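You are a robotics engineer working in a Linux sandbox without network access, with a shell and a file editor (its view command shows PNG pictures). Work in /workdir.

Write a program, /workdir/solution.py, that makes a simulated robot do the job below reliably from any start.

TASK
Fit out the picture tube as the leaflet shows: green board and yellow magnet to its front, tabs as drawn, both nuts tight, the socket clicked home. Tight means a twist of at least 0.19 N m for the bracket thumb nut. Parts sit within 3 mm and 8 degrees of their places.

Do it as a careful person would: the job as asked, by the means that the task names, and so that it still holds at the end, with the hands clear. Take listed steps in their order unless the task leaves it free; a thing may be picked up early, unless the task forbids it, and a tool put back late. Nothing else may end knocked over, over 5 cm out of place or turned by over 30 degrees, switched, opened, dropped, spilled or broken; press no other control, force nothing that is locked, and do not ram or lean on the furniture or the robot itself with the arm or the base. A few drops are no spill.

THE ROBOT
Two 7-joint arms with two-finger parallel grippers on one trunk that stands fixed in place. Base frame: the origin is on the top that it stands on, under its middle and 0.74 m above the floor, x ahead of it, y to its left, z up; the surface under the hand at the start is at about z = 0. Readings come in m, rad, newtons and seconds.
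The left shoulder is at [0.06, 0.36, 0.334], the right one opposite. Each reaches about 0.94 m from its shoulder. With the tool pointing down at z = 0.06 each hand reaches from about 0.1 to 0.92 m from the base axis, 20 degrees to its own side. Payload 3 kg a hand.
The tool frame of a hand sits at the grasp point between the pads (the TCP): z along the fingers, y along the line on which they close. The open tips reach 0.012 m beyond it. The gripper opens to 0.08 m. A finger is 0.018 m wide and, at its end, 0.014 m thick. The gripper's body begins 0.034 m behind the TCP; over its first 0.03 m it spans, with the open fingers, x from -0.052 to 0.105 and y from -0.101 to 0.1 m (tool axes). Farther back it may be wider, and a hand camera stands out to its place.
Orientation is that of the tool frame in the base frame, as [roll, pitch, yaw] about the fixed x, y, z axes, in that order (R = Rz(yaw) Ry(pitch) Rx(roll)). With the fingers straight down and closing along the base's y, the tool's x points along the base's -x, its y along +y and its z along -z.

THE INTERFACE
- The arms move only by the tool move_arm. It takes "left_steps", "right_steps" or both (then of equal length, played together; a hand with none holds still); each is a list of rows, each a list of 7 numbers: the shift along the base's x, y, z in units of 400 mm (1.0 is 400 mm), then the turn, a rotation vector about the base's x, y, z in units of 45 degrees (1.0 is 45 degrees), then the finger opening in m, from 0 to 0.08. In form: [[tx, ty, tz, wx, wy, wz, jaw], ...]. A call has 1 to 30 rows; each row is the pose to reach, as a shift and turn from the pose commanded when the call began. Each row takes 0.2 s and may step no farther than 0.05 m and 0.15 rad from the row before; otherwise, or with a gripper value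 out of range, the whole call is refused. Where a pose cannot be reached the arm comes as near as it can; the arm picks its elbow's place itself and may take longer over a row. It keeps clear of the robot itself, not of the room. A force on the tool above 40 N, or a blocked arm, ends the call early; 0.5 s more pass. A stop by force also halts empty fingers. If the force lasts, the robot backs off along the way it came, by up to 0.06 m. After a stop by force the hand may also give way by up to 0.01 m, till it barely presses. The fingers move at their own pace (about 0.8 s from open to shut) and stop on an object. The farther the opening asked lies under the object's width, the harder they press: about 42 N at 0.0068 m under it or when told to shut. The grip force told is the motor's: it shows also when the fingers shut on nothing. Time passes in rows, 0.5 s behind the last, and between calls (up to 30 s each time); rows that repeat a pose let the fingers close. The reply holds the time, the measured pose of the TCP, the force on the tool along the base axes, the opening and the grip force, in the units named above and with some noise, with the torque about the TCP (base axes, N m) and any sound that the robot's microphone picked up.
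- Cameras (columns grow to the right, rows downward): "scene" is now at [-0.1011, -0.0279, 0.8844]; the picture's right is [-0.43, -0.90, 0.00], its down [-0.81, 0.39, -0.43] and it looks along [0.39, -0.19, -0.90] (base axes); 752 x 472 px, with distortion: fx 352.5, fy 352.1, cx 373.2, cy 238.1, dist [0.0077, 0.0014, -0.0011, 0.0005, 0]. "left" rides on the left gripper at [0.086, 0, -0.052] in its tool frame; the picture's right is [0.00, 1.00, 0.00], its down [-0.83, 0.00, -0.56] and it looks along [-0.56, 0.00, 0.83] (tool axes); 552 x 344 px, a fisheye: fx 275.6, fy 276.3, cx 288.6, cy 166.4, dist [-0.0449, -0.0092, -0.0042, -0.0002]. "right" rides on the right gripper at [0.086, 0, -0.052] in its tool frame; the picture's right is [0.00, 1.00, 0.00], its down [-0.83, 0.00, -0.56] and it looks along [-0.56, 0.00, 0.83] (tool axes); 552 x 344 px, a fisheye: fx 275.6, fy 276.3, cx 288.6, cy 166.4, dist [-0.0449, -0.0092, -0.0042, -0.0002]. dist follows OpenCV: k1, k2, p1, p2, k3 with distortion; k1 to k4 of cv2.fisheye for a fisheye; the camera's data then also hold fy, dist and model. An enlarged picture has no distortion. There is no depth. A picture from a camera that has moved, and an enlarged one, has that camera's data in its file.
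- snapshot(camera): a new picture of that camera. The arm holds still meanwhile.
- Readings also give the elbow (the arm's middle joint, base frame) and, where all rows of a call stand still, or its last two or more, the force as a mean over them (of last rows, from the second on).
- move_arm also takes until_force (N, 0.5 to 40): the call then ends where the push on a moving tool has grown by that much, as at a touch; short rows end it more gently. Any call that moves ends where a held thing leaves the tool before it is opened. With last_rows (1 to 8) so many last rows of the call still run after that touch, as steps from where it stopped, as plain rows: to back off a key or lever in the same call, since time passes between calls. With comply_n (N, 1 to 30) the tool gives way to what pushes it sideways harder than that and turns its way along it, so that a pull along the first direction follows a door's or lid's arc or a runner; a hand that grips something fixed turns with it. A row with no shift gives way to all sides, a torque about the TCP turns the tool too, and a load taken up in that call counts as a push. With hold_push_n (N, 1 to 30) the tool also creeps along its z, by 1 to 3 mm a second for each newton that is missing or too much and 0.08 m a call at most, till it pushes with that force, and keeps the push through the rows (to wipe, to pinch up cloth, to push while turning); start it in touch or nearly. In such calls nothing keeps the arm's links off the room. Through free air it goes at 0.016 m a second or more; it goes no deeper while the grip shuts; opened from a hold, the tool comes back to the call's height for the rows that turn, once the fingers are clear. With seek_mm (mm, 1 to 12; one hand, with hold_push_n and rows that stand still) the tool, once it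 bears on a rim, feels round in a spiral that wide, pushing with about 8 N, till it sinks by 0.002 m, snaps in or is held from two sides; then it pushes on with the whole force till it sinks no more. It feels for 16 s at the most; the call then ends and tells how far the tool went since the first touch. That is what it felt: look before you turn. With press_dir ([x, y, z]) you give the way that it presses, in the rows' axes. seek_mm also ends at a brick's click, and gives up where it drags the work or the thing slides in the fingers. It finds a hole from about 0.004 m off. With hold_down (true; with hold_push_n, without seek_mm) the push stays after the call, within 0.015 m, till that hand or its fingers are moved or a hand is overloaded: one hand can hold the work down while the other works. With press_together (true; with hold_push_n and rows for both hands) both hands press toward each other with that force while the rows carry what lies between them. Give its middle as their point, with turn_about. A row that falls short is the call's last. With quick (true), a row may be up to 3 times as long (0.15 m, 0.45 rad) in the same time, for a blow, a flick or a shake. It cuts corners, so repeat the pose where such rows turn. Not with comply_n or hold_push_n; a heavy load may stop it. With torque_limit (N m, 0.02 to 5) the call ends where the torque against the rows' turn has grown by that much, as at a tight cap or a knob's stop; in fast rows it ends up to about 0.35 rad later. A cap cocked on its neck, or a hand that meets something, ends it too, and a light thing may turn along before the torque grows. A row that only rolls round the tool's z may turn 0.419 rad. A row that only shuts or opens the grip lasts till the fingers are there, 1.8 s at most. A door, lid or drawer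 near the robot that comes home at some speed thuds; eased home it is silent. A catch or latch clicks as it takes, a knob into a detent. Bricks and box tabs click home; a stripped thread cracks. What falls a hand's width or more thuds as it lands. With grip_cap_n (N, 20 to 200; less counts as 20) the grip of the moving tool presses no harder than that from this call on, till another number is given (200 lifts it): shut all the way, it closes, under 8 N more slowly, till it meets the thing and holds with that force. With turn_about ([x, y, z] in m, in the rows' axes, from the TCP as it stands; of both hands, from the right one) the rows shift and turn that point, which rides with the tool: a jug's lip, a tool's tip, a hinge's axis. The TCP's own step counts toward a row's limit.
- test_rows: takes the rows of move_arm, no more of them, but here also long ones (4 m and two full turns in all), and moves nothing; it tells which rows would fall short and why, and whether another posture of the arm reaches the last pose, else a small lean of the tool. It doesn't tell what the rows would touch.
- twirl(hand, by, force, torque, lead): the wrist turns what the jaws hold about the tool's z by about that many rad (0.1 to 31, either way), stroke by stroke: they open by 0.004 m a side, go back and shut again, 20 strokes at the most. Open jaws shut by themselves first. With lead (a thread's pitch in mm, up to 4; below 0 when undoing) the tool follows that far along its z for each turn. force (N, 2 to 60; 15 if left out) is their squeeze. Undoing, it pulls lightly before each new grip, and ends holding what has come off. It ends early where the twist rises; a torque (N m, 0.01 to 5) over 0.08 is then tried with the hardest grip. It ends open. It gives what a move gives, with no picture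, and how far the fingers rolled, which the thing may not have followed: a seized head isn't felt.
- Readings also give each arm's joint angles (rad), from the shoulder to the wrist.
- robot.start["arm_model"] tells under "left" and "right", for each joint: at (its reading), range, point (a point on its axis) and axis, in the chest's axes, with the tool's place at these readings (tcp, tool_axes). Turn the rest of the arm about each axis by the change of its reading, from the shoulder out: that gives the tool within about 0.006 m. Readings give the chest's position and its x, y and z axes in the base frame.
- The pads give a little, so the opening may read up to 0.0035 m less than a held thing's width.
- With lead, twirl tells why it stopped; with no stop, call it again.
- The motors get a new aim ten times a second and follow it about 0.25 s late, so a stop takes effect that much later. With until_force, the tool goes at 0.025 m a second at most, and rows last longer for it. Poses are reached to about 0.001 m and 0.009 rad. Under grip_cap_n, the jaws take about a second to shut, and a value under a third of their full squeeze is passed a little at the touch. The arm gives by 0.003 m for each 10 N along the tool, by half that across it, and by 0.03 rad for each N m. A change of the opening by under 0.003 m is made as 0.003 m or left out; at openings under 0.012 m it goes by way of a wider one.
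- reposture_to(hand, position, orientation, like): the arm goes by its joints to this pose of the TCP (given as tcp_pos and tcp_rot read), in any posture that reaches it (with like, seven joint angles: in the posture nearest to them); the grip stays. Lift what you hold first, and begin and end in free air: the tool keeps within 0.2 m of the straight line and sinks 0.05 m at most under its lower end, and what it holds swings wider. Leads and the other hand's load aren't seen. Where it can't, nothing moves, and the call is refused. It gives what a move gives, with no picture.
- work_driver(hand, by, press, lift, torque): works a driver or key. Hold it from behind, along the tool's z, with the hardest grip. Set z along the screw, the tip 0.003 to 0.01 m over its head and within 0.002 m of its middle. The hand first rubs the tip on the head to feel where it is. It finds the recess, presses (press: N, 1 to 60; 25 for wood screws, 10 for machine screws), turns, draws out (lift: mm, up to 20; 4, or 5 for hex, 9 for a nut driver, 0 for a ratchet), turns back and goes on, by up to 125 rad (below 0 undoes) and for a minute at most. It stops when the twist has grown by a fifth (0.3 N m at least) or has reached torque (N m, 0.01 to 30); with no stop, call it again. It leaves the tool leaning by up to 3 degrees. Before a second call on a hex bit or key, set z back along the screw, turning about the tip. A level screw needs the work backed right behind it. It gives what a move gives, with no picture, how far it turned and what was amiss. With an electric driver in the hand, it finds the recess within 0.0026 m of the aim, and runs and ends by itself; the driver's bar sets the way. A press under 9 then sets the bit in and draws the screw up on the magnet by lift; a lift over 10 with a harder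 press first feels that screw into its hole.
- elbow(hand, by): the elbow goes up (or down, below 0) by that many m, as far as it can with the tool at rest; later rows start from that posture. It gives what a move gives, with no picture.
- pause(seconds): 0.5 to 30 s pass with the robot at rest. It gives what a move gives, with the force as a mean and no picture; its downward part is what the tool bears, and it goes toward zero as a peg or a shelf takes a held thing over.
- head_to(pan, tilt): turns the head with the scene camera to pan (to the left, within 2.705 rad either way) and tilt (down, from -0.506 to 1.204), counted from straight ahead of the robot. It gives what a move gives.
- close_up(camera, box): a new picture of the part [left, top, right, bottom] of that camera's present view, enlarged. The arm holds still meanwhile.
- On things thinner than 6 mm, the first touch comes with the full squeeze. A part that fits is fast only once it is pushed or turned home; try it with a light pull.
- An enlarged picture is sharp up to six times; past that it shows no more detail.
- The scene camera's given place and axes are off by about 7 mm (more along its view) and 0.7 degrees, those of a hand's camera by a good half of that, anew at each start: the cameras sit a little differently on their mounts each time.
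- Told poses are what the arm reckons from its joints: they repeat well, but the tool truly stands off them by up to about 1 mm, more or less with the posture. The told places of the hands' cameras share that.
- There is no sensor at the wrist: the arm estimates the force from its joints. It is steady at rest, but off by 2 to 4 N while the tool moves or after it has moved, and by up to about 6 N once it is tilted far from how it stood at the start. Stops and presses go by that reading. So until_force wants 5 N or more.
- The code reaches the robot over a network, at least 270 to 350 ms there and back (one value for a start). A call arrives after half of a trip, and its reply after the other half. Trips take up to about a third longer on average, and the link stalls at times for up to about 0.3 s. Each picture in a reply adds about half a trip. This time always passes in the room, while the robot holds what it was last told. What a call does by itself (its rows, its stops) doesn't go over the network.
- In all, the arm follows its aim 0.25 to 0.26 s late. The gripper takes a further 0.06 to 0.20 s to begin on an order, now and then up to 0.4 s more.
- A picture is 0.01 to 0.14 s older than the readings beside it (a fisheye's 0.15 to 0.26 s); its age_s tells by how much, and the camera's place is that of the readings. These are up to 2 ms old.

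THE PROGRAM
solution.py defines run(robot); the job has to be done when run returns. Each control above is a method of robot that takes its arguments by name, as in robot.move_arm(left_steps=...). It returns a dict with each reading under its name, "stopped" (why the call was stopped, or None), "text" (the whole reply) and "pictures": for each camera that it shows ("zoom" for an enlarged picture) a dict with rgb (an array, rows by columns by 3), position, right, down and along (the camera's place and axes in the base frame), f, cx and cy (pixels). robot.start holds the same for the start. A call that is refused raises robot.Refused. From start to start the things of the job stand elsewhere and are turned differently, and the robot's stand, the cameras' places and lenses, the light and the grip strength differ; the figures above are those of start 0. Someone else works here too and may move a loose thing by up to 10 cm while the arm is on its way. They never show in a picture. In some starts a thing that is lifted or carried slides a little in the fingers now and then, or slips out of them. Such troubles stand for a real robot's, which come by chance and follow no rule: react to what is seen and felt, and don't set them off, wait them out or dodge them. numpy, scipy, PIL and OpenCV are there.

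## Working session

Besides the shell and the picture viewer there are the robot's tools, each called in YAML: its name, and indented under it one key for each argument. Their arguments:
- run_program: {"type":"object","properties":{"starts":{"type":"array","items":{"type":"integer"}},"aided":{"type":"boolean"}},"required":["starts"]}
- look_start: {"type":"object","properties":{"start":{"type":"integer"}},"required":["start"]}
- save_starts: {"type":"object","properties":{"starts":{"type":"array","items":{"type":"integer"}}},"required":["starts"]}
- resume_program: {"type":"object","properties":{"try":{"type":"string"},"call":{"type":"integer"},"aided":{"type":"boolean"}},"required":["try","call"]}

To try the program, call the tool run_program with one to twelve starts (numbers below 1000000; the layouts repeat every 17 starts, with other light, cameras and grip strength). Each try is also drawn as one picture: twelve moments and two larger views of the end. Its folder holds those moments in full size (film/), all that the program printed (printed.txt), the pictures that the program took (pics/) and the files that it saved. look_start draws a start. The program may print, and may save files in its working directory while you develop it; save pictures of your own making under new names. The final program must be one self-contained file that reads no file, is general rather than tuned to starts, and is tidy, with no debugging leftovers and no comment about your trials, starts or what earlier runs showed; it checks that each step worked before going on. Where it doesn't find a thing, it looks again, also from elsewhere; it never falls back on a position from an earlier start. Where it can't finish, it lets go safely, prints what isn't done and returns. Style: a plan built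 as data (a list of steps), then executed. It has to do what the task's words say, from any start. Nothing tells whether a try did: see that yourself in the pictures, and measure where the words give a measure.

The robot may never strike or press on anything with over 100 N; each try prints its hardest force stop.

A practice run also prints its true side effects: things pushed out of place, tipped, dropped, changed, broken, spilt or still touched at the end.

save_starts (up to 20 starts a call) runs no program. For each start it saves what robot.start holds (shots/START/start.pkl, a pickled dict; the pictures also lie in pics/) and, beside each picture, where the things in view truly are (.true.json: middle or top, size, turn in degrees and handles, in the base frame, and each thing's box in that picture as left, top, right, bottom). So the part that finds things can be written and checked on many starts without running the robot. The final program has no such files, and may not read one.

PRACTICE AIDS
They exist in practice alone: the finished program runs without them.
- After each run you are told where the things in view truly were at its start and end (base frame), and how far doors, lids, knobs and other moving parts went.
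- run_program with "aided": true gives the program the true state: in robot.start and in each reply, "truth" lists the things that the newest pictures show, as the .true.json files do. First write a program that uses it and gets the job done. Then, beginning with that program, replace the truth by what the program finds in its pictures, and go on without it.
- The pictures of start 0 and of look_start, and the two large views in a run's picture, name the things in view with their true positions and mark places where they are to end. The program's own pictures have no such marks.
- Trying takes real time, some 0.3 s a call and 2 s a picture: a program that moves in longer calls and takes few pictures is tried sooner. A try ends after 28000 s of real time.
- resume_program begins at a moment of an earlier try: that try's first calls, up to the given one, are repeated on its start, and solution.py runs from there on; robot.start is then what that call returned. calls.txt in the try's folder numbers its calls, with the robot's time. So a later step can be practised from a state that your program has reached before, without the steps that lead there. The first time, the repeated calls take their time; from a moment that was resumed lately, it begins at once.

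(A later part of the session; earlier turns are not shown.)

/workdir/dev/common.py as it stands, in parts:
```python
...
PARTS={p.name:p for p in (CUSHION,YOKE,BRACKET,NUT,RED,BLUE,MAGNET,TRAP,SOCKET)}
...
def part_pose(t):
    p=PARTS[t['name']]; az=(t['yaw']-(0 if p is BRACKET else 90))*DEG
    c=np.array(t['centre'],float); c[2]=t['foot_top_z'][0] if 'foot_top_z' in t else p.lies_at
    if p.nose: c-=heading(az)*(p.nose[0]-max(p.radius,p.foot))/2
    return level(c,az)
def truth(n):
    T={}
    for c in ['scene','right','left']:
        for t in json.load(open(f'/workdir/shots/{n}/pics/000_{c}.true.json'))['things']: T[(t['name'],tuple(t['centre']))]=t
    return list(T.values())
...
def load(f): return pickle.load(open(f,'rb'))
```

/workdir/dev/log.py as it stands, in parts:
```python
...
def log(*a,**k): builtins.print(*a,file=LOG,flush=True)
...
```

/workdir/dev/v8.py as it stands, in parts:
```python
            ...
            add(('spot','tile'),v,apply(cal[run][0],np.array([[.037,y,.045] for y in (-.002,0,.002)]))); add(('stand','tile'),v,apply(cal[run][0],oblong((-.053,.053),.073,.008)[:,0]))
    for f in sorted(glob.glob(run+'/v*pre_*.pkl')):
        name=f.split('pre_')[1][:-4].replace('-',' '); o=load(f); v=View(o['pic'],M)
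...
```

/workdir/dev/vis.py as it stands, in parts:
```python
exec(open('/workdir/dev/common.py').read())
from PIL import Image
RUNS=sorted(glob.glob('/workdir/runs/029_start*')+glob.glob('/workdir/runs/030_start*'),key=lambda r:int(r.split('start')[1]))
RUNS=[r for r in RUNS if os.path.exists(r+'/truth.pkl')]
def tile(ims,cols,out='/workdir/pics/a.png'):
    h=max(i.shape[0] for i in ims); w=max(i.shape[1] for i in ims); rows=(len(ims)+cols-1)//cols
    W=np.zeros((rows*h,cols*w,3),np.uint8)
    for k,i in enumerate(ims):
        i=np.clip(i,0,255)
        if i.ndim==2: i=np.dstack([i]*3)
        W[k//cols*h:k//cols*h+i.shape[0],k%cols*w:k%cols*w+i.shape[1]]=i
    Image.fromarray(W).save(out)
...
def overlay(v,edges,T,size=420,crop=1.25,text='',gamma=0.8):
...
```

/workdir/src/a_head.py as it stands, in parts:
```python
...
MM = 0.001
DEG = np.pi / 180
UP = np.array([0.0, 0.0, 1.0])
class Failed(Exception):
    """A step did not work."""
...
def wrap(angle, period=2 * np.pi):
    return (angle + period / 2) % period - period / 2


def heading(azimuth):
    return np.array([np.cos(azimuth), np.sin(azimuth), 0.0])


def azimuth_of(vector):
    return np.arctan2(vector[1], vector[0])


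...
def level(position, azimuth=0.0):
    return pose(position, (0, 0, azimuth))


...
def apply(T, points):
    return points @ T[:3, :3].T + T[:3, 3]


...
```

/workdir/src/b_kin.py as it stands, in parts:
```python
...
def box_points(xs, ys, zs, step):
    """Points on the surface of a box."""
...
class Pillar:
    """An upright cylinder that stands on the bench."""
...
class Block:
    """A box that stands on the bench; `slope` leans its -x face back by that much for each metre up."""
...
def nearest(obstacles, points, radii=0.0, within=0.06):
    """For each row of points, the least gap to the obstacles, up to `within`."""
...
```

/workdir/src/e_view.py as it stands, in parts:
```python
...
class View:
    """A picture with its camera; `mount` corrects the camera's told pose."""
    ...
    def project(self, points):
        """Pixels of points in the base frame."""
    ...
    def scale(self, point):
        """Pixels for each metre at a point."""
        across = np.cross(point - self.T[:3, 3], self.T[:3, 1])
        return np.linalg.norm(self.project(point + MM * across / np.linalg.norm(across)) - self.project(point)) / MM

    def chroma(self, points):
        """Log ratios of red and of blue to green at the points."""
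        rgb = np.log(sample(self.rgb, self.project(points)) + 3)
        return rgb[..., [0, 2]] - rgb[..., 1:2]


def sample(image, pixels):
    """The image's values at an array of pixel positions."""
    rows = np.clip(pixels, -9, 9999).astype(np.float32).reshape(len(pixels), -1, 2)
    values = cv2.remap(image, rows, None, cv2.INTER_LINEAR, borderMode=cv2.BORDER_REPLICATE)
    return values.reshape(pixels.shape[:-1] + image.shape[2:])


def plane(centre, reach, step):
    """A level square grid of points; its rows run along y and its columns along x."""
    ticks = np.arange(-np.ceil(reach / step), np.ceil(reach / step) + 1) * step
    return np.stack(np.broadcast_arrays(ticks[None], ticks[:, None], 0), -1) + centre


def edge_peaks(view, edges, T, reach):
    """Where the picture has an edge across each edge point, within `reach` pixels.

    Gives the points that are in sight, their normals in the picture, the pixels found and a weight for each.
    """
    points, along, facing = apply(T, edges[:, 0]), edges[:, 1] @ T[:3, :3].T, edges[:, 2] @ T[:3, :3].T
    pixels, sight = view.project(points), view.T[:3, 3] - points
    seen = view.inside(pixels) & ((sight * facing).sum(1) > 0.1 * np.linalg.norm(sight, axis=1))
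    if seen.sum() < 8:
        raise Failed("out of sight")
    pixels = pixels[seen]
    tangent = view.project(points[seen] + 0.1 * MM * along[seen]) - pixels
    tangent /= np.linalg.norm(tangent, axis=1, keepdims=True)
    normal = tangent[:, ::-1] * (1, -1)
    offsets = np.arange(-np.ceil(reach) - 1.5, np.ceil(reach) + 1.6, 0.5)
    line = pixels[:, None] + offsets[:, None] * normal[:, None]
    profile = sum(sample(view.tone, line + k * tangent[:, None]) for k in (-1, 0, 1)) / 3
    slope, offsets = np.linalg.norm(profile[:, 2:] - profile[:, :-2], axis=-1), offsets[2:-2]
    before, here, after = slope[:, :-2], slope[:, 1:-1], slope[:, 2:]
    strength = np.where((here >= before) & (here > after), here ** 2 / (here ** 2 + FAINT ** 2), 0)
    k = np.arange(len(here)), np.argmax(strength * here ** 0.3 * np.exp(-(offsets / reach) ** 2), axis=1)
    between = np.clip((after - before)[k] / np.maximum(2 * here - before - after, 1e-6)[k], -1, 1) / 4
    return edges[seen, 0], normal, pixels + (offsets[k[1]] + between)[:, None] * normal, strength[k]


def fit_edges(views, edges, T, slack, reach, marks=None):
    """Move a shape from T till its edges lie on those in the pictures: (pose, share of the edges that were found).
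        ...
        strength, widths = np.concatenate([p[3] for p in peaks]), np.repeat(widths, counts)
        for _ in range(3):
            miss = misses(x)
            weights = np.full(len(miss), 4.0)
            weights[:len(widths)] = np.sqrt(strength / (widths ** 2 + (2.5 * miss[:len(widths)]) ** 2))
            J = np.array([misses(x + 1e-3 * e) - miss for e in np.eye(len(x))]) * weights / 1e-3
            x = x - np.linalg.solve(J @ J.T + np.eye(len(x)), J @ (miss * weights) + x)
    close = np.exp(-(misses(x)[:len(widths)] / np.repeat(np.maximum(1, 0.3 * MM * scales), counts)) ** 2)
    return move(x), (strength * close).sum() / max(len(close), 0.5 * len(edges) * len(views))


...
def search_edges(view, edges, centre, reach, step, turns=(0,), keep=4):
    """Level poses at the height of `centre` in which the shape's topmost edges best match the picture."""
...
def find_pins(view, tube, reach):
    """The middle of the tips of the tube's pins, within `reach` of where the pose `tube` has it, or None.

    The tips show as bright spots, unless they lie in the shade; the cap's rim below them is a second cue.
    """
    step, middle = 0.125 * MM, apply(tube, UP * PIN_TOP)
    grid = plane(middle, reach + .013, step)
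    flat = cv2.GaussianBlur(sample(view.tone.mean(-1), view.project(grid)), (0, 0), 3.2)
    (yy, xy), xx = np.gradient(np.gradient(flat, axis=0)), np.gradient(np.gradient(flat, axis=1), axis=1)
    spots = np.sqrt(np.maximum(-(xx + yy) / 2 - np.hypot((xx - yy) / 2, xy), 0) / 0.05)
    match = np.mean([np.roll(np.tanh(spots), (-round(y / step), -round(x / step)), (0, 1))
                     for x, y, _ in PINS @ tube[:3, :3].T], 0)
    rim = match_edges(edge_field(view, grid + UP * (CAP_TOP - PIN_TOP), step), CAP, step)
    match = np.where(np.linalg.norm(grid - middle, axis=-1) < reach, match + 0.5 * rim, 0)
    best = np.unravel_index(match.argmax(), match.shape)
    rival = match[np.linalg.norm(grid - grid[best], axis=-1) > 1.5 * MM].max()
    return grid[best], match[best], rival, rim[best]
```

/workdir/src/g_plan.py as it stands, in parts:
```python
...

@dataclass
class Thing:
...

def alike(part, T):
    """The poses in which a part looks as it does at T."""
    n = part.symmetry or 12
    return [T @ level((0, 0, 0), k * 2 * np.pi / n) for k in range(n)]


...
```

View /workdir/pics/a.png

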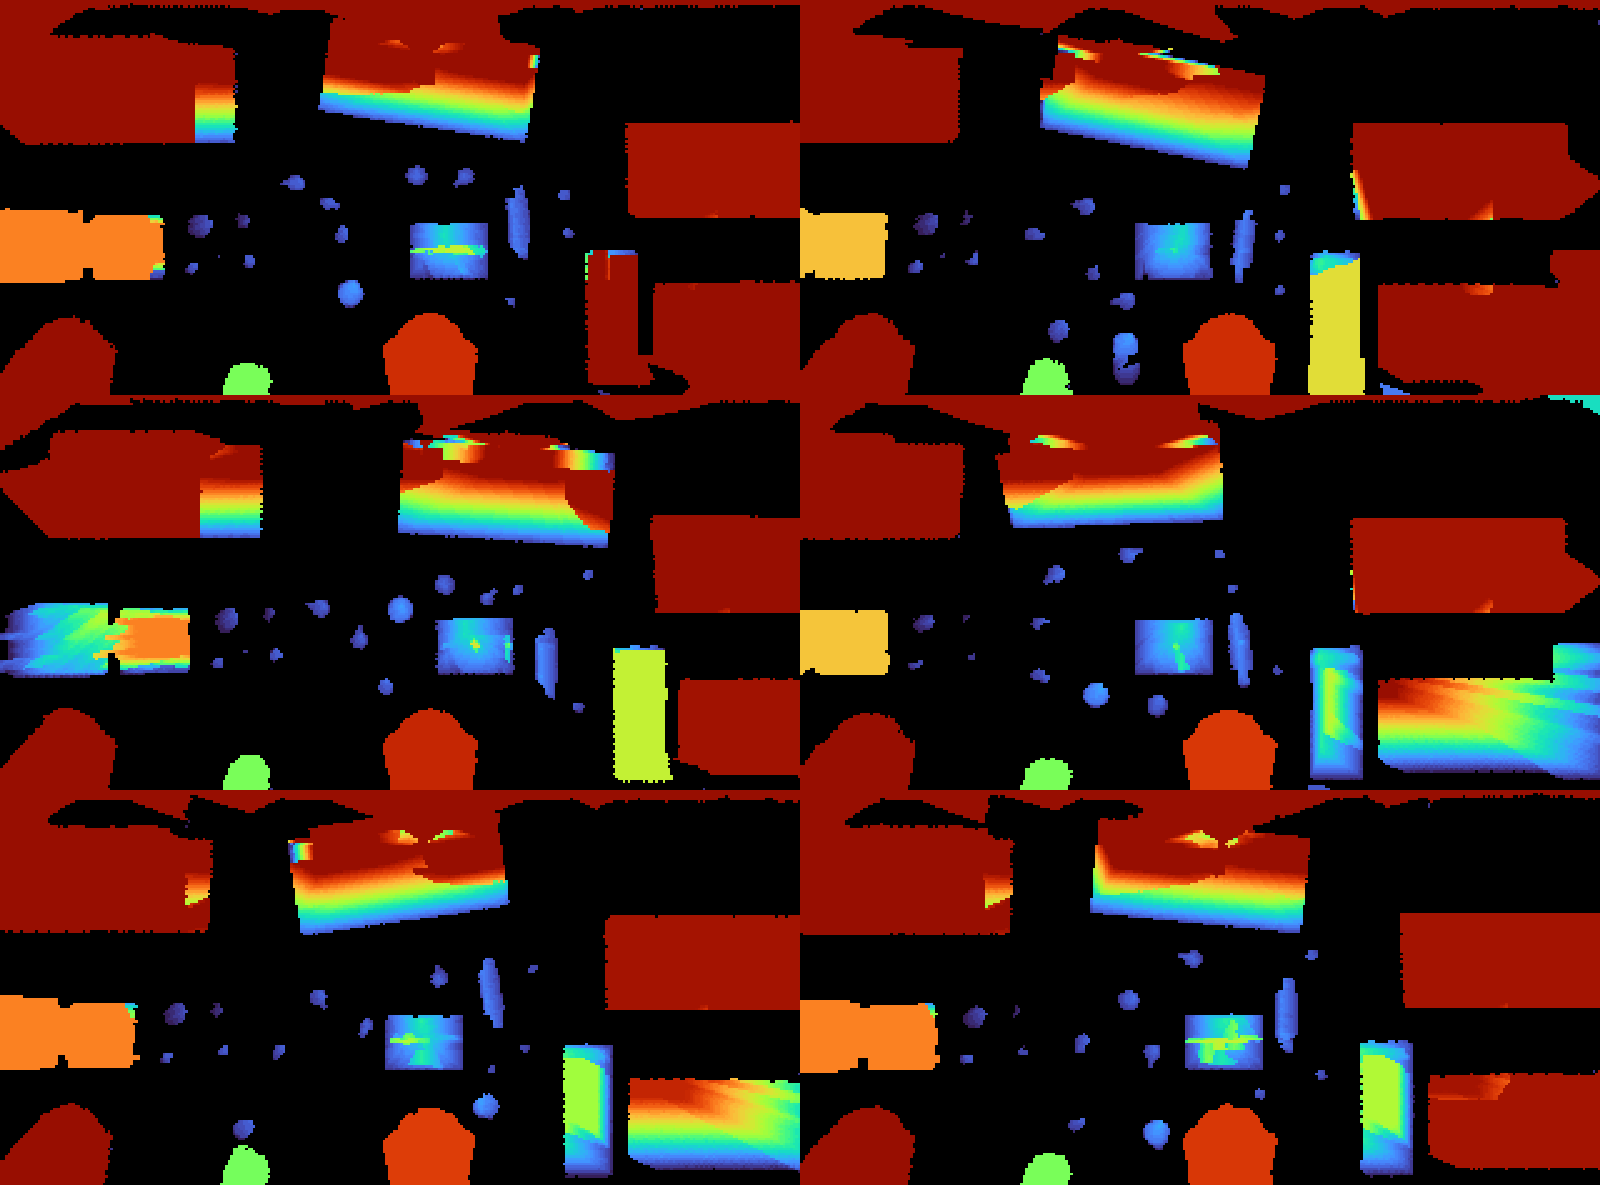

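```bash
cd /workdir; cat > src/d_parts.py <<'EOF'

# ---------------------------------------------------------------- the things

def circle(radius, height, facing=0, centre=(0, 0)):
    """Edge points round a level circle, each as (place, direction, way it faces): up, out (1) or in (-1)."""
    angles = np.linspace(0, 2 * np.pi, max(6, int(2 * np.pi * radius / (1.5 * MM))), endpoint=False)
    out = np.c_[np.cos(angles), np.sin(angles), 0 * angles]
    return np.stack([out * radius + (*centre, height), np.cross(UP, out), facing * out + (0 if facing else UP)], 1)


def oblong(back, front, half, height, facing=0, step=MM, sides=4):
    """Edge points round a level oblong; with three sides, the back is left out."""
    corners, edges = np.array([(back, -half, height), (front, -half, height), (front, half, height), (back, half, height)]), []
    for a, b in zip(corners[:sides], np.roll(corners, -1, 0)):
        length = np.linalg.norm(b - a)
        along = (b - a) / length
        edges += [(a + along * s, along, np.cross(along, UP) if facing else UP)
                  for s in np.arange(step, length - step / 2, step)]
    return np.array(edges)


def ring(radius, height, lip=.0116):
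    """The edges of a ring whose bore is chamfered to fit the tube's neck."""
    return [circle(radius, height), circle(lip, height), circle(.0105, height - MM),
            circle(radius, 0, 1), circle(.0105, MM, -1)]


# Colours are ranges of log(red / green) and log(blue / green), counted from those of the bench.
BENCH = ((-.09, .085), (-.075, .055))
GREY = ((.07, .28), (0, .27))
BEIGE = ((.12, .27), (-.03, .11))
BRASS = ((.07, .5), (-.8, .26))
RUST = ((.45, 1.1), (-.35, .08))
BROWN = ((.22, 1.3), (-.9, .18))
SCARLET = ((.45, 2.5), (-.2, .35))
AZURE = ((-.8, .15), (.35, 1.3))


@dataclass(frozen=True)
class Nose:
    """A tab, board or magnet that stands out along a part's x; `tint` is the way its colour differs from the bench."""
    reach: float
    half: float
    top: float
    tint: tuple


@dataclass(frozen=True, eq=False)
class Part:
    """A part's frame sits in the middle of its underside, with x along its nose or length."""
    name: str
    radius: float                   # half the width at which it is gripped
    height: float
    rims: list                      # its edges, without those of the nose
    face: float                     # a radius at which its top shows its colour
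    colour: tuple
    nose: Nose = None
    foot: float = 0.0               # radius at the underside, where that is wider
    grip_height: float = 0.0        # least height of the pads' middle over the underside
    symmetry: int = 0               # how many turns look alike; 0 where any does
    lies_at: tuple = (0.0,)         # heights at which its underside may lie
    free: float = np.pi             # how far the closing line may turn from square to the nose
    squeeze: float = 0.0            # the opening to ask for when gripping it

    def opening(self):
        return 2 * self.radius + .016

    def edges(self):
        n = self.nose
        return np.vstack(self.rims + ([oblong(self.radius, n.reach, n.half, n.top, sides=3)] if n else []))

    def extent(self):
        return np.linalg.norm(self.outline()[:, :2], axis=1).max()

    def outline(self):
        """Points on the part, in its own frame."""
        if self is BRACKET:
            return box_points((-.078, .078), (-.019, .019), (0, self.height), .02)
        rim = np.array([heading(a) for a in np.arange(12) * np.pi / 6])
        points = [rim * max(self.radius, self.foot), rim * self.radius + UP * self.height]
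        if self.nose:
            n = self.nose
            points.append(box_points((self.radius, n.reach), (-n.half, n.half), (0, n.top), 1))
        return np.vstack(points)

    def obstacles(self, T):
        top = T[2, 3] + self.height
        if self is BRACKET:
            return [Block(T[:3, 3], azimuth_of(T[:3, 0]), (.078, .019), top)]
        found = [Pillar(T[:3, 3], max(self.radius, self.foot), top)]
        if self.nose:
            middle = apply(T, np.array([self.nose.reach / 2, 0, 0]))
            found.append(Block(middle, azimuth_of(T[:3, 0]), (self.nose.reach / 2, self.nose.half), top))
        return found


REST_TOP, REST_HALF = .014, (.045, .022)                    # the wooden rest under the bracket
CUSHION = Part("rubber cushion ring", .021, .008, ring(.0208, .008, .01185), .0165, RUST, squeeze=.0405)
YOKE = Part("deflection yoke", .023, .032, [circle(.0231, .032), circle(.0106, .032)], .017, GREY,
            Nose(.028, .012, .029, (-1, -1)), foot=.027, grip_height=.027, symmetry=1, free=38 * DEG)
BRACKET = Part("yoke bracket", .019, .005,
               [oblong(-.078, .078, .019, .005, step=2.5 * MM), oblong(-.078, .078, .019, 0, 1, step=5 * MM),
                circle(.01125, .005), circle(.004, .005, 0, (-.066, 0)), circle(.004, .005, 0, (.066, 0))],
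               .015, GREY, grip_height=.005, symmetry=2, lies_at=(REST_TOP, 0.0), free=DEG)
NUT = Part("bracket thumb nut", .013, .014, [circle(.01255, .014), circle(.00345, .014), circle(.01255, 0, 1)],
           .008, BRASS, grip_height=.012)
RED = Part("red centring ring", .017, .008, ring(.017, .008), .0143, SCARLET,
           Nose(.031, .005, .0075, (1, 0)), symmetry=1, free=44 * DEG)
BLUE = replace(RED, name="blue centring ring", colour=AZURE, nose=replace(RED.nose, tint=(0, 1)))
MAGNET = Part("focus magnet", .0225, .014, ring(.0224, .0135, .01155) + [circle(.0219, .014)], .017, GREY)
TRAP = Part("ion trap", .0145, .010, ring(.0143, .010), .013, BRASS,
            Nose(.0251, .0079, .0095, (.3, -1)), symmetry=1, free=26 * DEG)
SOCKET = Part("neck socket", .013, .018, [circle(.01105, .018), circle(.0129, .0165), circle(.0129, 0, 1)]
              + [circle(r, .018, 0, heading(k * np.pi / 4)[:2] * .0075) for k in range(8) for r in (.0008, .0016)],
              .0045, BROWN, grip_height=.016, symmetry=8)

# The tube's frame sits on the bench under the neck, with x to its front.
STAND = np.vstack([oblong(-.058, .058, .080, .008, step=3 * MM), oblong(-.058, .058, .080, 0, 1, step=6 * MM)])
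STAND_FACE = oblong(-.053, .053, .072, .008, step=.01)[:, 0]
ANODE = box_points((.034, .040), (-.004, .004), (.045, .045), .003)                 # the red spot on its front
CAP = np.vstack([circle(.00985, 0), circle(.00885, 0)])
PINS = np.array([heading(k * np.pi / 4) * .00525 for k in (0, 2, 3, 4, 5, 6, 7)])
NECK_RADIUS, CAP_TOP, PIN_TOP = .010, .164, .172
POST_SPAN, POST_TOP, STUD_TOP = .066, .108, .130
HOVER = .06                         # how far over a part the hand comes and goes


def tube_obstacles(T):
    """The bare tube on its stand."""
    turn, centre = azimuth_of(T[:3, 0]), T[:3, 3]
    found = [Block(centre, turn, (.058, .080), .008), Block(centre, turn, (.044, .057), .038),
             Block(centre, turn, (.034, .044), .055), Pillar(centre, .022, .068),
             Pillar(centre, NECK_RADIUS, CAP_TOP), Pillar(centre, .006, PIN_TOP)]
    for side in (-1, 1):
        post = apply(T, np.array([0, side * POST_SPAN, 0]))
        found += [Pillar(post, .0055, POST_TOP), Pillar(post, .003, STUD_TOP)]
    return found


@dataclass
class Thing:
    """A part and where it was last seen."""
    part: Part
    T: np.ndarray
EOF
python3 - <<'EOF'
s=open('/workdir/src/e_view.py').read()
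a=s.index("    def chroma(self"); b=s.index("def sample(")
s=s[:a]+'''    def chroma(self, points):
        return chroma_of(sample(self.rgb, self.project(points)))

    def aim(self, height=0.0):
        """The point at a height that shows in the middle of the picture (of a fisheye: on its axis)."""
        ray = np.zeros(2) if self.bend is not None else (np.array(self.rgb.shape[1::-1]) / 2 - self.centre) / self.focal
        ray = self.T[:3, :3] @ np.r_[ray, 1]
        return self.T[:3, 3] + ray * (height - self.T[2, 3]) / ray[2]


def chroma_of(rgb):
    """Log ratios of red and of blue to green."""
    logs = np.log(rgb + 3)
    return logs[..., [0, 2]] - logs[..., 1:2]


def within(chroma, colour):
    return np.all((chroma > np.array(colour)[:, 0]) & (chroma < np.array(colour)[:, 1]), -1)


'''+s[b:]
s=s.replace("    return grid[best], match[best], rival, rim[best]\n","    return grid[best] if match[best] > max(0.6, 1.3 * rival) else None\n")
open('/workdir/src/e_view.py','w').write(s)
EOF
cat > src/f_scene.py <<'EOF'

# ---------------------------------------------------------------- reading the scene

def bench_chroma(views):
    """The chroma of the green bench, from the greener pixels of the pictures."""
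    pixels = np.concatenate([chroma_of(cv2.blur(v.rgb, (3, 3)))[::3, ::3].reshape(-1, 2) for v in views])
    return np.median(pixels[pixels[:, 0] < np.percentile(pixels[:, 0], 30)], 0) + (.015, 0)


def find_tube(views, bench):
    """The tube's pose from pictures of the bench, by its stand and the red spot on its front, or None."""
    found = []
    for view in views:
        for T in search_edges(view, STAND, view.aim(), .2, 1.5 * MM, np.arange(0, 180, 2) * DEG, keep=3):
            if within(view.chroma(apply(T, STAND_FACE)) - bench, BEIGE).mean() > 0.5:
                found.append(fit_edges([view], STAND, T, (.003, .003, .004, 0, 0, .03), .002))
    T, share = max(found, key=lambda f: f[1], default=(None, 0))
    if share < 0.45:
        return None
    ways = [level(T[:3, 3] * (1, 1, 0), azimuth_of(side * T[:3, 0])) for side in (1, -1)]
    red = [sum(within(v.chroma(apply(T, ANODE)) - bench, SCARLET).mean() for v in views) for T in ways]
    return ways[int(np.argmax(red))] if abs(red[0] - red[1]) > 0.2 else None


def turn_to_nose(views, bench, part, T):
    """T turned to where the colour of the part's nose shows, and how plainly it does."""
    n, turns = part.nose, np.arange(0, 360, 2) * DEG
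    patch = box_points((part.radius + 2 * MM, n.reach - MM), (MM - n.half, n.half - MM), (n.top, n.top), 2 * MM)
    points = np.array([apply(T @ level((0, 0, 0), turn), patch) for turn in turns])
    tints = [np.clip((v.chroma(points) - bench) @ n.tint, 0, .6).mean(1) for v in views
             if v.inside(v.project(points)).mean() > 0.8]
    if not tints:
        return T, 0
    tint = ndimage.gaussian_filter1d(np.mean(tints, 0), 2, mode="wrap")
    return T @ level((0, 0, 0), turns[tint.argmax()]), tint.max() - np.median(tint)


def sightings(view, bench, part, centre, reach, keep=4):
    """Where a picture shows the part, level and within `reach` of `centre`: [(share of its edges, pose)]."""
    step = np.clip(0.9 / view.scale(centre + UP * part.height), 0.3 * MM, 1.2 * MM)
    turns = {BRACKET: np.arange(0, 180, 1.5), SOCKET: np.arange(0, 45, 5)}.get(part, np.zeros(1)) * DEG
    found = []
    for T in search_edges(view, np.vstack(part.rims), centre, reach, step * (1 + (part is BRACKET)), turns, keep):
        if within(view.chroma(apply(T, circle(part.face, part.height)[:, 0])) - bench, part.colour).mean() < 0.5:
            continue
        T, plain = turn_to_nose([view], bench, part, T) if part.nose else (T, 1)
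        if plain > 0.08:
            slack = (.002, .002, .001, 0, 0, .05 if part.symmetry else 0)
            found.append(fit_edges([view], part.edges(), T, slack, 1.2 * MM)[::-1])
    return sorted(found, key=lambda f: -f[0])


def find_parts(views, bench, part, taken):
    """Where pictures of the bench show a part, clear of the obstacles `taken`: [(score, pose)], the best first."""
    seen = sorted([s for v in views for z in part.lies_at for s in sightings(v, bench, part, v.aim(z), .27, keep=10)],
                  key=lambda s: -s[0])
    found = []
    while seen:
        T = seen[0][1]
        same = [np.linalg.norm(other[:2, 3] - T[:2, 3]) < .01 for _, other in seen]
        shares, seen = [s[0] for s, alike in zip(seen, same) if alike], [s for s, alike in zip(seen, same) if not alike]
        T[2, 3] = min(part.lies_at, key=lambda z: abs(z - T[2, 3]))
        if part.nose:
            T = turn_to_nose(views, bench, part, T)[0]
        if nearest(taken, T[None, None, :3, 3] * (1, 1, 0))[0] > 0:
            found.append((shares[0] + 0.25 * sum(shares[1:2]), T))
    return sorted(found, key=lambda f: -f[0])


class Relief:
    """Whatever stands on the bench: the room that no line of sight to bare bench has passed through."""
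    STEP, LOW, HIGH = .005, np.array([0, -1.1, 0]), np.array([.76, .5, .38])
    CEILING = .28                   # nothing on the bench is higher
    SLENDER = 1.45                  # nor higher than that many times its width

    def __init__(self, views, bench):
        xs, ys, self.zs = (np.arange(a, b, self.STEP) for a, b in zip(self.LOW, self.HIGH))
        self.floor = np.stack(np.meshgrid(xs, ys, [0], indexing="ij"), -1)[:, :, 0]
        self.centre, self.radius, self.top = (self.LOW + self.HIGH)[:2] / 2, 1, self.CEILING + .02
        bare = [(v, self.bare(v, bench)) for v in views]
        taken = ~self.clear(bare, self.floor)
        full = np.zeros(taken.shape + (int(self.CEILING / self.STEP),), bool)
        full[taken] = ~self.clear(bare, self.floor[taken][:, None] + UP * self.zs[:full.shape[2], None])
        labels, _ = ndimage.label(full)
        heights = (np.isin(labels, labels[taken, 0]) * np.arange(1, full.shape[2] + 1)).max(-1) * self.STEP
        patches, n = ndimage.label(taken)
        width = 2 * self.STEP * ndimage.maximum(ndimage.distance_transform_edt(taken), patches, np.arange(n + 1))
        self.heights, self.field = np.minimum(heights, self.SLENDER * width[patches]), None

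    @staticmethod
    def bare(view, bench):
        """The pixels that show bare bench."""
        rgb = cv2.blur(view.rgb, (3, 3))
        green = np.uint8(within(chroma_of(rgb) - bench, BENCH) & (rgb[..., 1] > 20))
        green = cv2.morphologyEx(green, cv2.MORPH_OPEN, np.ones((5, 5)))
        _, labels, stats, _ = cv2.connectedComponentsWithStats(green, connectivity=4)
        return green * (stats[:, cv2.CC_STAT_AREA] > 600)[labels]

    @staticmethod
    def clear(bare, points):
        seen = np.zeros(points.shape[:-1], bool)
        for view, mask in bare:
            pixels = view.project(points[~seen])
            inside = view.inside(pixels)
            inside[inside] = mask[tuple(np.rint(pixels[inside]).astype(int).T[::-1])]
            seen[~seen] = inside
        return seen

    def leave_out(self, obstacles, margin):
        """Forget what is known better as these obstacles."""
        for o in obstacles:
            self.heights[o.distance(self.floor - UP) < margin] = 0
        self.field = None

    def distance(self, p):
        if self.field is None:
            heights = ndimage.grey_opening(self.heights, 2)
            heights = np.maximum(heights, ndimage.maximum_filter(heights, 3) * (heights > 0))
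            free = self.zs >= heights[..., None]
            self.field = np.float32((ndimage.distance_transform_edt(free) - 0.5) * self.STEP)
            self.field -= np.float32(np.clip((self.zs - .08) * 0.1, 0, .012))
        index = (p - self.LOW) / self.STEP
        gap = ndimage.map_coordinates(self.field, np.moveaxis(index, -1, 0), order=1, mode="nearest")
        return np.hypot(np.maximum(gap, 0), np.maximum(self.LOW[0] - .015 - p[..., 0], 0)) + np.minimum(gap, 0)
EOF
python3 - <<'EOF'
s=open('/workdir/dev/common.py').read()
s=s.replace("p.lies_at","p.lies_at[0]").replace("p.nose[0]","p.nose.reach")
open('/workdir/dev/common.py','w').write(s)
s=open('/workdir/src/g_plan.py').read()
a=s.index('@dataclass'); b=s.index('def alike')
open('/workdir/src/g_plan.py','w').write(s[:a]+s[b:])
EOF
cat > dev/v10.py <<'EOF'
exec(open('/workdir/dev/vis.py').read()); cal=load('dev/cal.pkl')
for run in RUNS[int(sys.argv[1])::2]:
    tr=load(run+'/truth.pkl'); T0,M=cal[run]; t0=time.time()
    V=[View(load(f)['pic']) for f in sorted(glob.glob(run+'/v*tile?.pkl'))]; b=bench_chroma(V)
    T=find_tube(V,b); out='%s tube %s %.1f (%.0fs)'%(run[-2:],((T[:2,3]-T0[:2,3])*1000).round(),wrap(azimuth_of(T[:3,0])-np.pi)/DEG,time.time()-t0)
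    V=[View(load(f)['pic'],M) for f in sorted(glob.glob(run+'/v*tile?.pkl'))]; taken=tube_obstacles(T0)
    for part in (BRACKET,YOKE,MAGNET,CUSHION,RED,BLUE,TRAP,SOCKET,NUT):
        F=find_parts(V,b,part,taken); true=[part_pose(t) for t in tr.values() if t['name']==part.name]; out+=' | '+part.name.split()[-2][:4]
        hit=0
        for s,T in F[:len(true)+1]:
            P=min(true,key=lambda P:np.linalg.norm(P[:3,3]-T[:3,3])); e=np.linalg.norm(P[:3,3]-T[:3,3])
            if e<0.01:
                hit+=1; out+=' %.2f'%s+('!%.0fmm'%(e*1000) if e>0.0025 else ''); taken+=part.obstacles(T)
                a=wrap(azimuth_of(T[:3,0])-azimuth_of(P[:3,0]),2*np.pi/(part.symmetry or 1))/DEG
                if part.symmetry and abs(a)>4: out+='!%.0fd'%a
            else: out+=' (%.2f)'%s
        if hit<len(true): out+=' MISS%s'%[P[:2,3].round(2).tolist() for P in true]
    print(out,'%.0fs'%(time.time()-t0),flush=True)
EOF
export OMP_NUM_THREADS=1; (python3 dev/v10.py 0 > /tmp/a.txt 2>&1 &  python3 dev/v10.py 1 > /tmp/b.txt 2>&1; wait); cat /tmp/a.txt /tmp/b.txt
```

```text
17 tube [-1.  2.] 0.2 (6s) | yoke 1.06 (0.79) | defl 1.13 (0.38) | focu 1.02 (0.39) | cush 0.98 (0.57) | cent 0.98 (0.40) | cent 0.95 | ion 1.00 (0.51) | neck 0.97 (0.45) | thum 1.17 1.05 (0.71) 47s
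19 tube [ 3. -2.] 0.1 (8s) | yoke 1.08!3mm (0.85) | defl 1.12 | focu 1.01 (0.49) | cush 0.97 | cent 0.94 (0.37) | cent 0.91 | ion 0.99 (0.52) | neck 0.91 (0.38) | thum 1.06 1.02 (0.81) 41s
21 tube [3. 4.] -0.2 (7s) | yoke 1.07 (0.62) | defl 0.97 (0.30) | focu 0.97 (0.30) | cush 0.93 (0.47) | cent 0.97 (0.46) | cent 0.98 | ion 0.75 (0.48) | neck 0.74 (0.40) | thum 1.10 0.96 (0.58) 31s
23 tube [-3.  6.] -0.2 (6s) | yoke 1.06 (0.79) | defl 1.16 (0.52) | focu 1.06 (0.43) | cush 1.01 | cent 1.00 (0.38) | cent 1.00 | ion 1.03 (0.56) | neck 0.95 (0.40) | thum 1.15 1.12 (0.76) 35s
25 tube [-4.  2.] 0.1 (8s) | yoke 1.00 (0.65) | defl 0.83 (0.46) | focu 0.90 (0.30) | cush 0.87 (0.28) | cent 0.97 (0.35) | cent 0.96 | ion 0.95 (0.51) | neck 0.72 (0.42) | thum 0.99 0.91 (0.85) 35s
27 tube [-2.  4.] -0.1 (6s) | yoke 1.06 (0.70) | defl 1.02!-11d (0.49) | focu 1.04 (0.37) | cush 0.91 (0.50) | cent 0.99 (0.37) | cent 0.98 | ion 1.02 (0.49) | neck 0.79 (0.40) | thum 1.13 1.05 (0.82) 27s
29 tube [-3. -7.] -0.3 (5s) | yoke 1.04!3mm (0.59) | defl 0.95!3mm (0.40) | focu 0.99 (0.30) | cush 0.92 (0.47) | cent 0.96 (0.36) | cent 0.92!4mm!-4d | ion 0.94 (0.35) | neck 0.61 (0.41) | thum 0.98 0.94!3mm (0.85) 28s
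33 tube [-1. -1.] -0.4 (5s) | yoke 1.07 (0.65) | defl 0.95!3mm | focu 0.99 (0.33) | cush 0.93 (0.32) | cent 0.95!3mm (0.40) | cent 0.93!4mm | ion 0.90 (0.42) | neck 0.72 (0.42) | thum 0.98 0.96 (0.86) 30s
18 tube [1. 3.] -0.2 (8s) | yoke 1.06 (0.87) | defl MISS[[0.07, -0.15]] | focu 1.02 (0.48) | cush 0.83 (0.50) | cent 0.98 (0.43) | cent 0.95 | ion 0.75 (0.44) | neck 0.97 (0.51) | thum 1.16 0.89 (0.70) 40s
20 tube [2. 3.] -0.1 (6s) | yoke 1.08 (0.67) | defl 1.06 (0.30) | focu 1.03 (0.35) | cush 0.97 (0.41) | cent 1.00 (0.39) | cent 0.93 | ion 0.97 (0.40) | neck 0.84 (0.50) | thum 1.07 1.07 (0.76) 37s
22 tube [1. 2.] 0.1 (8s) | yoke 1.15 (0.69) | defl 1.15 (0.38) | focu 1.07 (0.40) | cush 1.03 (0.35) | cent 1.01 (0.41) | cent 1.01 | ion 1.02 (0.57) | neck 0.91 (0.43) | thum 1.12 1.09 (0.75) 34s
24 tube [-0. -2.] -0.1 (7s) | yoke 1.03 (0.66) | defl 0.79 (0.37) | focu 0.99 (0.31) | cush 0.88 (0.33) | cent 0.91 (0.38) | cent 0.93 | ion 0.89 (0.34) | neck 0.69 (0.40) | thum 0.97 0.91 (0.86) 34s
26 tube [ 2. -1.] -0.5 (7s) | yoke 1.18 (0.72) | defl 1.16 (0.46) | focu 1.07 (0.37) | cush 1.00 (0.44) | cent 1.03 (0.42) | cent 0.98 | ion 1.04 | neck 0.98 (0.45) | thum 1.16 1.13 (0.74) 31s
28 tube [5. 5.] -0.2 (6s) | yoke 1.17 (0.61) | defl 1.17 (0.45) | focu 1.08 (0.37) | cush 1.01 (0.61) | cent 1.05 (0.41) | cent 1.02 | ion 1.03 (0.53) | neck 0.97 (0.44) | thum 1.11 1.09 (0.82) 31s
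30 tube [1. 2.] -0.4 (5s) | yoke 1.16 (0.79) | defl 1.13!-6d (0.37) | focu 1.05 (0.42) | cush 1.00 (0.61) | cent 1.03 (0.37) | cent 0.97 | ion 1.03 (0.54) | neck 0.86 (0.40) | thum 1.16 1.03 (0.85) 26s
```

```bash
cd /workdir; cat > dev/v11.py <<'EOF'
exec(open('/workdir/dev/vis.py').read()); cal=load('dev/cal.pkl'); ims=[]
for run in [RUNS[k] for k in (1,2,8,7)]:
    tr=load(run+'/truth.pkl'); T0,M=cal[run]
    V=[View(load(f)['pic'],M) for f in sorted(glob.glob(run+'/v*tile?.pkl'))]; b=bench_chroma(V); taken=tube_obstacles(T0)
    for part,ks in ((BRACKET,[1]),(NUT,[1,2,3]),(SOCKET,[0])):
        F=find_parts(V,b,part,taken)
        for k in ks:
            s,T=F[k]; v=min(V,key=lambda v:abs(v.T[1,3]-T[1,3]))
            ims.append(overlay(v,part.edges(),T,320,1.5,'%s %.2f %s'%(run[-2:],s,T[:2,3])))
tile(ims,5)
EOF
python3 dev/v11.py
```

```text
(no output)
```

View /workdir/pics/a.png

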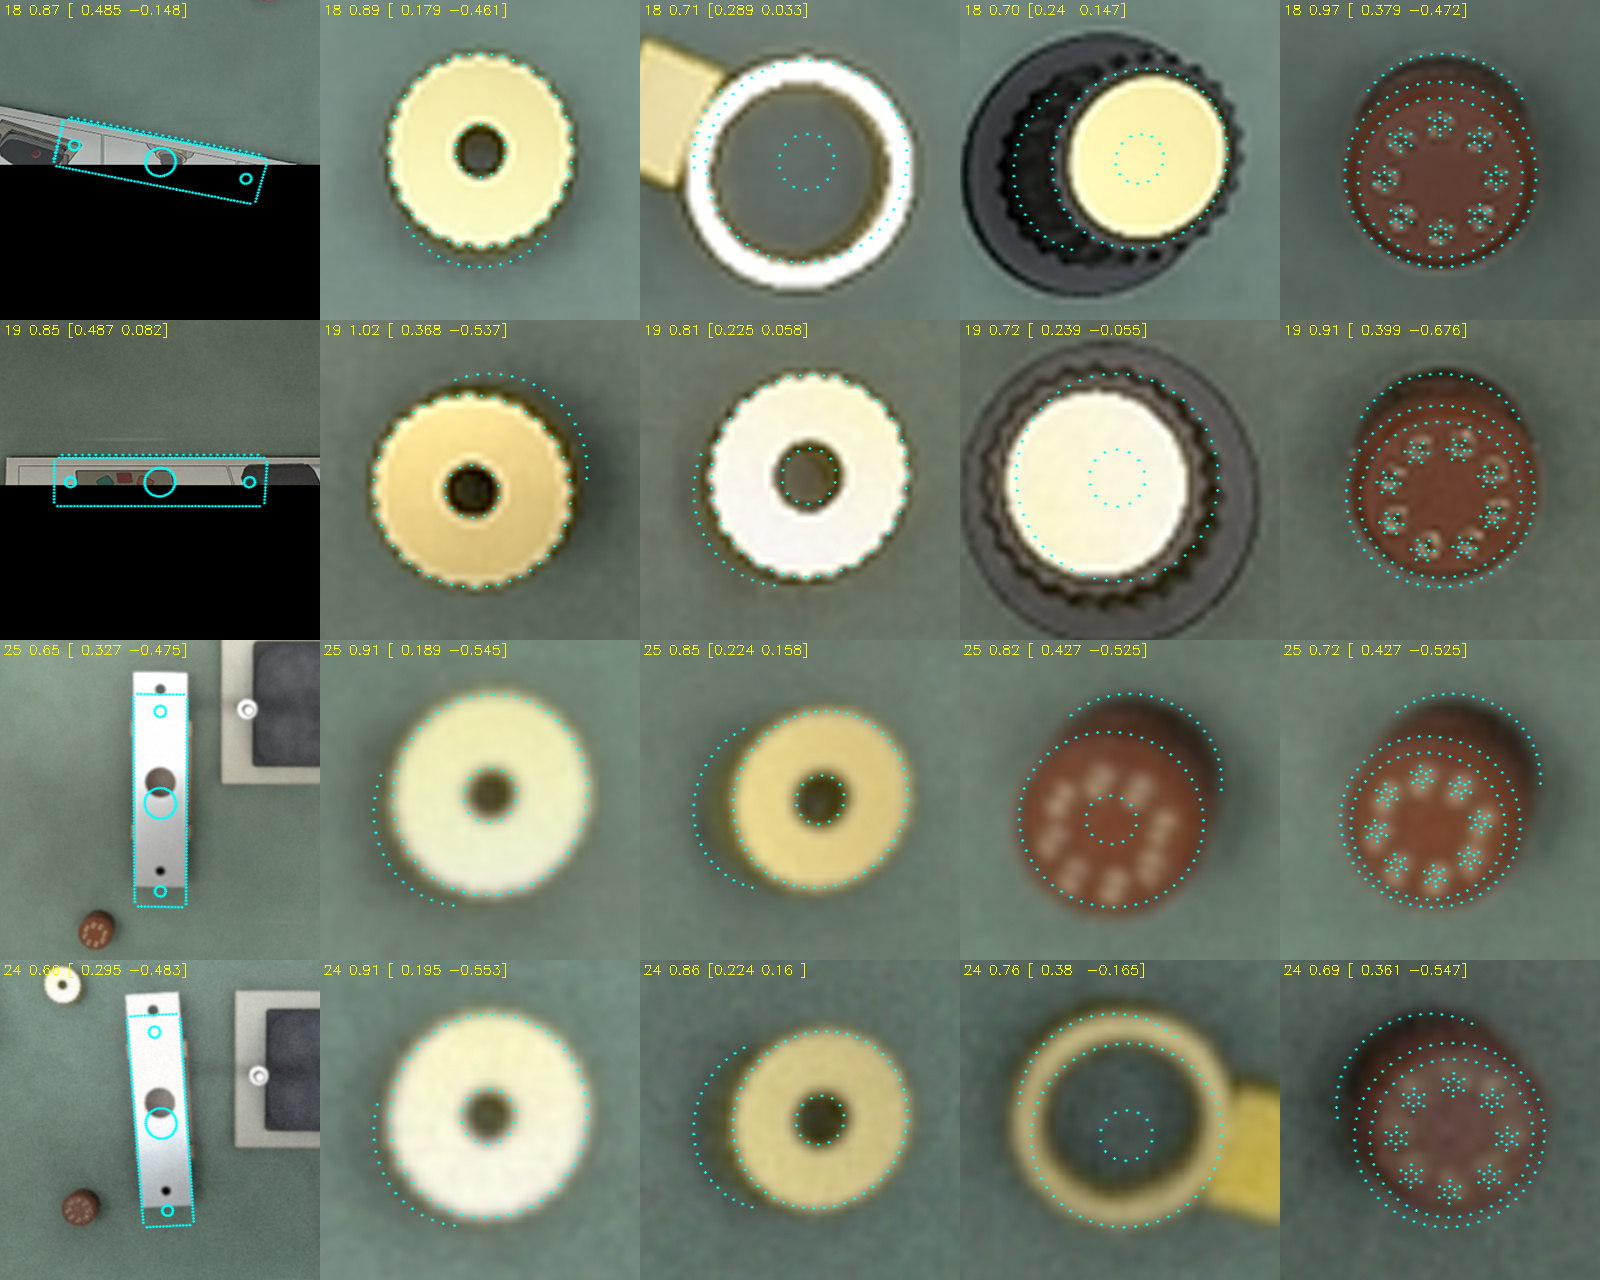

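```bash
cd /workdir; python3 - <<'EOF'
s=open('src/e_view.py').read()
s=s.replace('''    points, along, facing = apply(T, edges[:, 0]), edges[:, 1] @ T[:3, :3].T, edges[:, 2] @ T[:3, :3].T
    pixels, sight = view.project(points), view.T[:3, 3] - points
    seen = view.inside(pixels) & ((sight * facing).sum(1) > 0.1 * np.linalg.norm(sight, axis=1))
    if seen.sum() < 8:
        raise Failed("out of sight")
    pixels = pixels[seen]
    tangent = view.project(points[seen] + 0.1 * MM * along[seen]) - pixels
    tangent /= np.linalg.norm(tangent, axis=1, keepdims=True)
''','''    sight = apply(np.linalg.inv(T), view.T[:3, 3]) - edges[:, 0]
    edges = edges[(sight * edges[:, 2]).sum(1) > np.minimum(0.1 * np.linalg.norm(sight, axis=1), sight[:, 2] - MM)]
    pixels = view.project(apply(T, edges[:, 0]))
    tangent = view.project(apply(T, edges[:, 0] + 0.1 * MM * edges[:, 1])) - pixels
    tangent /= np.linalg.norm(tangent, axis=1, keepdims=True)
''').replace("return edges[seen, 0], normal, pixels + (offsets[k[1]] + between)[:, None] * normal, strength[k]","return edges[:, 0], normal, pixels + (offsets[k[1]] + between)[:, None] * normal, strength[k] * view.inside(pixels)")
s=s.replace("Gives the points that are in sight,","Gives the points that face the camera,")
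s=s.replace("(strength * close).sum() / max(len(close), 0.5 * len(edges) * len(views))","(strength * close).mean()")
open('src/e_view.py','w').write(s)
s=open('src/d_parts.py').read()
s=s.replace("[circle(.01255, .014), circle(.00345, .014), circle(.01255, 0, 1)],\n           .008, BRASS","[circle(.01255, .014), circle(.01255, 0, 1)] + 4 * [circle(.00345, .014)],\n           .008, BRASS")
s=s.replace("BRASS = ((.07, .5)","BRASS = ((.07, .46)")
open('src/d_parts.py','w').write(s)
EOF
cat > dev/v12.py <<'EOF'
exec(open('/workdir/dev/vis.py').read()); cal=load('dev/cal.pkl'); acc={}; err={}
for run in RUNS[int(sys.argv[1])::2]:
    M=cal[run][1]; b=bench_chroma([View(load(f)['pic']) for f in sorted(glob.glob(run+'/v*tile?.pkl'))])
    for f in sorted(glob.glob(run+'/v*pre_*.pkl')):
        name=f.split('pre_')[1][:-4].replace('-',' '); part=PARTS[name]; o=load(f); v=View(o['pic'],M)
        t=min([t for t in o['truth'] if t['name']==name] or [None],key=lambda t:0 if t is None else np.linalg.norm(t['centre']-o['T'][:3,3]))
        if t is None: continue
        T=part_pose(t)
        if not v.inside(v.project(T[:3,3]),150): continue
        for other in PARTS.values():
            if (other is BRACKET)!=(part is BRACKET): continue
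            S=sightings(v,b,other,T[:3,3]+(.003,-.002,0),.012)
            acc.setdefault((name,other.name),[]).append(S[0][0] if S else 0)
            if other is part:
                if not S: print('MISS',f); continue
                F=S[0][1]; e=np.r_[(F[:3,3]-T[:3,3])*1000,wrap(azimuth_of(F[:3,0])-azimuth_of(T[:3,0]),2*np.pi/(part.symmetry or 1))/DEG*(part.symmetry>0)]
                err.setdefault(name,[]).append(e)
                if S[0][0]<0.5 or abs(e[:3]).max()>2 or abs(e[3])>2: print(f,'%.2f'%S[0][0],e)
pickle.dump((acc,err),open('/tmp/c%s.pkl'%sys.argv[1],'wb'))
EOF
export OMP_NUM_THREADS=1; time (python3 dev/v12.py 0 > /tmp/a.txt 2>&1 &  python3 dev/v12.py 1 > /tmp/b.txt 2>&1; wait); cat /tmp/a.txt /tmp/b.txt; cat > dev/v12b.py <<'EOF'
import pickle,numpy as np
np.set_printoptions(precision=2,suppress=True)
A=[pickle.load(open('/tmp/c%d.pkl'%k,'rb')) for k in (0,1)]
for n in A[0][1]:
    e=np.array(A[0][1][n]+A[1][1][n]); own=A[0][0][n,n]+A[1][0][n,n]
    print('%-20s own min %.2f med %.2f'%(n,min(own),np.median(own)),'mean',e.mean(0),'sd',e.std(0),{o.split()[-2][:4]:round(float(max(A[0][0][m,o]+A[1][0][m,o])),2) for m,o in A[0][0] if m==n and o!=n and max(A[0][0][m,o]+A[1][0][m,o])>0})
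EOF
python3 dev/v12b.py
```

```text
/workdir/runs/029_start17/v050_pre_red-centring-ring.pkl 0.80 [0.383 0.1   0.958 3.455]
/workdir/runs/030_start25/v049_pre_blue-centring-ring.pkl 0.71 [ 0.548 -0.149 -0.29  -2.969]
/workdir/runs/030_start26/v039_pre_bracket-thumb-nut.pkl 0.74 [-1.927  2.442 -0.558 -0.   ]
/workdir/runs/030_start26/v058_pre_blue-centring-ring.pkl 0.73 [ 0.404  1.807  0.582 -3.74 ]
neck socket          own min 0.60 med 0.75 mean [ 0.11 -0.18  0.32  0.22] sd [0.8  1.02 0.26 0.37] {'thum': 0.32, 'ion': 0.28}
yoke bracket         own min 0.74 med 0.77 mean [ 0.02 -0.3  -0.25  0.06] sd [0.94 0.66 0.18 0.33] {}
bracket thumb nut    own min 0.59 med 0.72 mean [ 0.15  0.08 -0.32  0.  ] sd [0.78 0.95 0.2  0.  ] {'ion': 0.28, 'neck': 0.28}
red centring ring    own min 0.72 med 0.78 mean [ 0.23 -0.24  0.15  0.38] sd [0.8  0.68 0.54 1.04] {}
rubber cushion ring  own min 0.56 med 0.78 mean [ 0.22 -0.27  0.58  0.  ] sd [0.59 0.81 0.76 0.  ] {'cent': 0.43, 'neck': 0.27}
deflection yoke      own min 0.84 med 0.91 mean [ 0.13 -0.13  0.13  0.15] sd [0.79 0.78 0.26 0.51] {'thum': 0.28, 'focu': 0.23, 'ion': 0.21}
focus magnet         own min 0.61 med 0.73 mean [0.36 0.02 0.13 0.  ] sd [0.71 0.74 0.56 0.  ] {'defl': 0.17, 'thum': 0.37, 'ion': 0.42}
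ion trap             own min 0.77 med 0.82 mean [ 0.24 -0.21 -0.17  0.18] sd [0.68 0.72 0.3  0.41] {'thum': 0.3}
blue centring ring   own min 0.70 med 0.73 mean [ 0.39  0.07  0.05 -0.51] sd [0.73 0.95 0.65 1.42] {}
real	0m31.071s
user	0m53.674s
sys	0m0.921s
```

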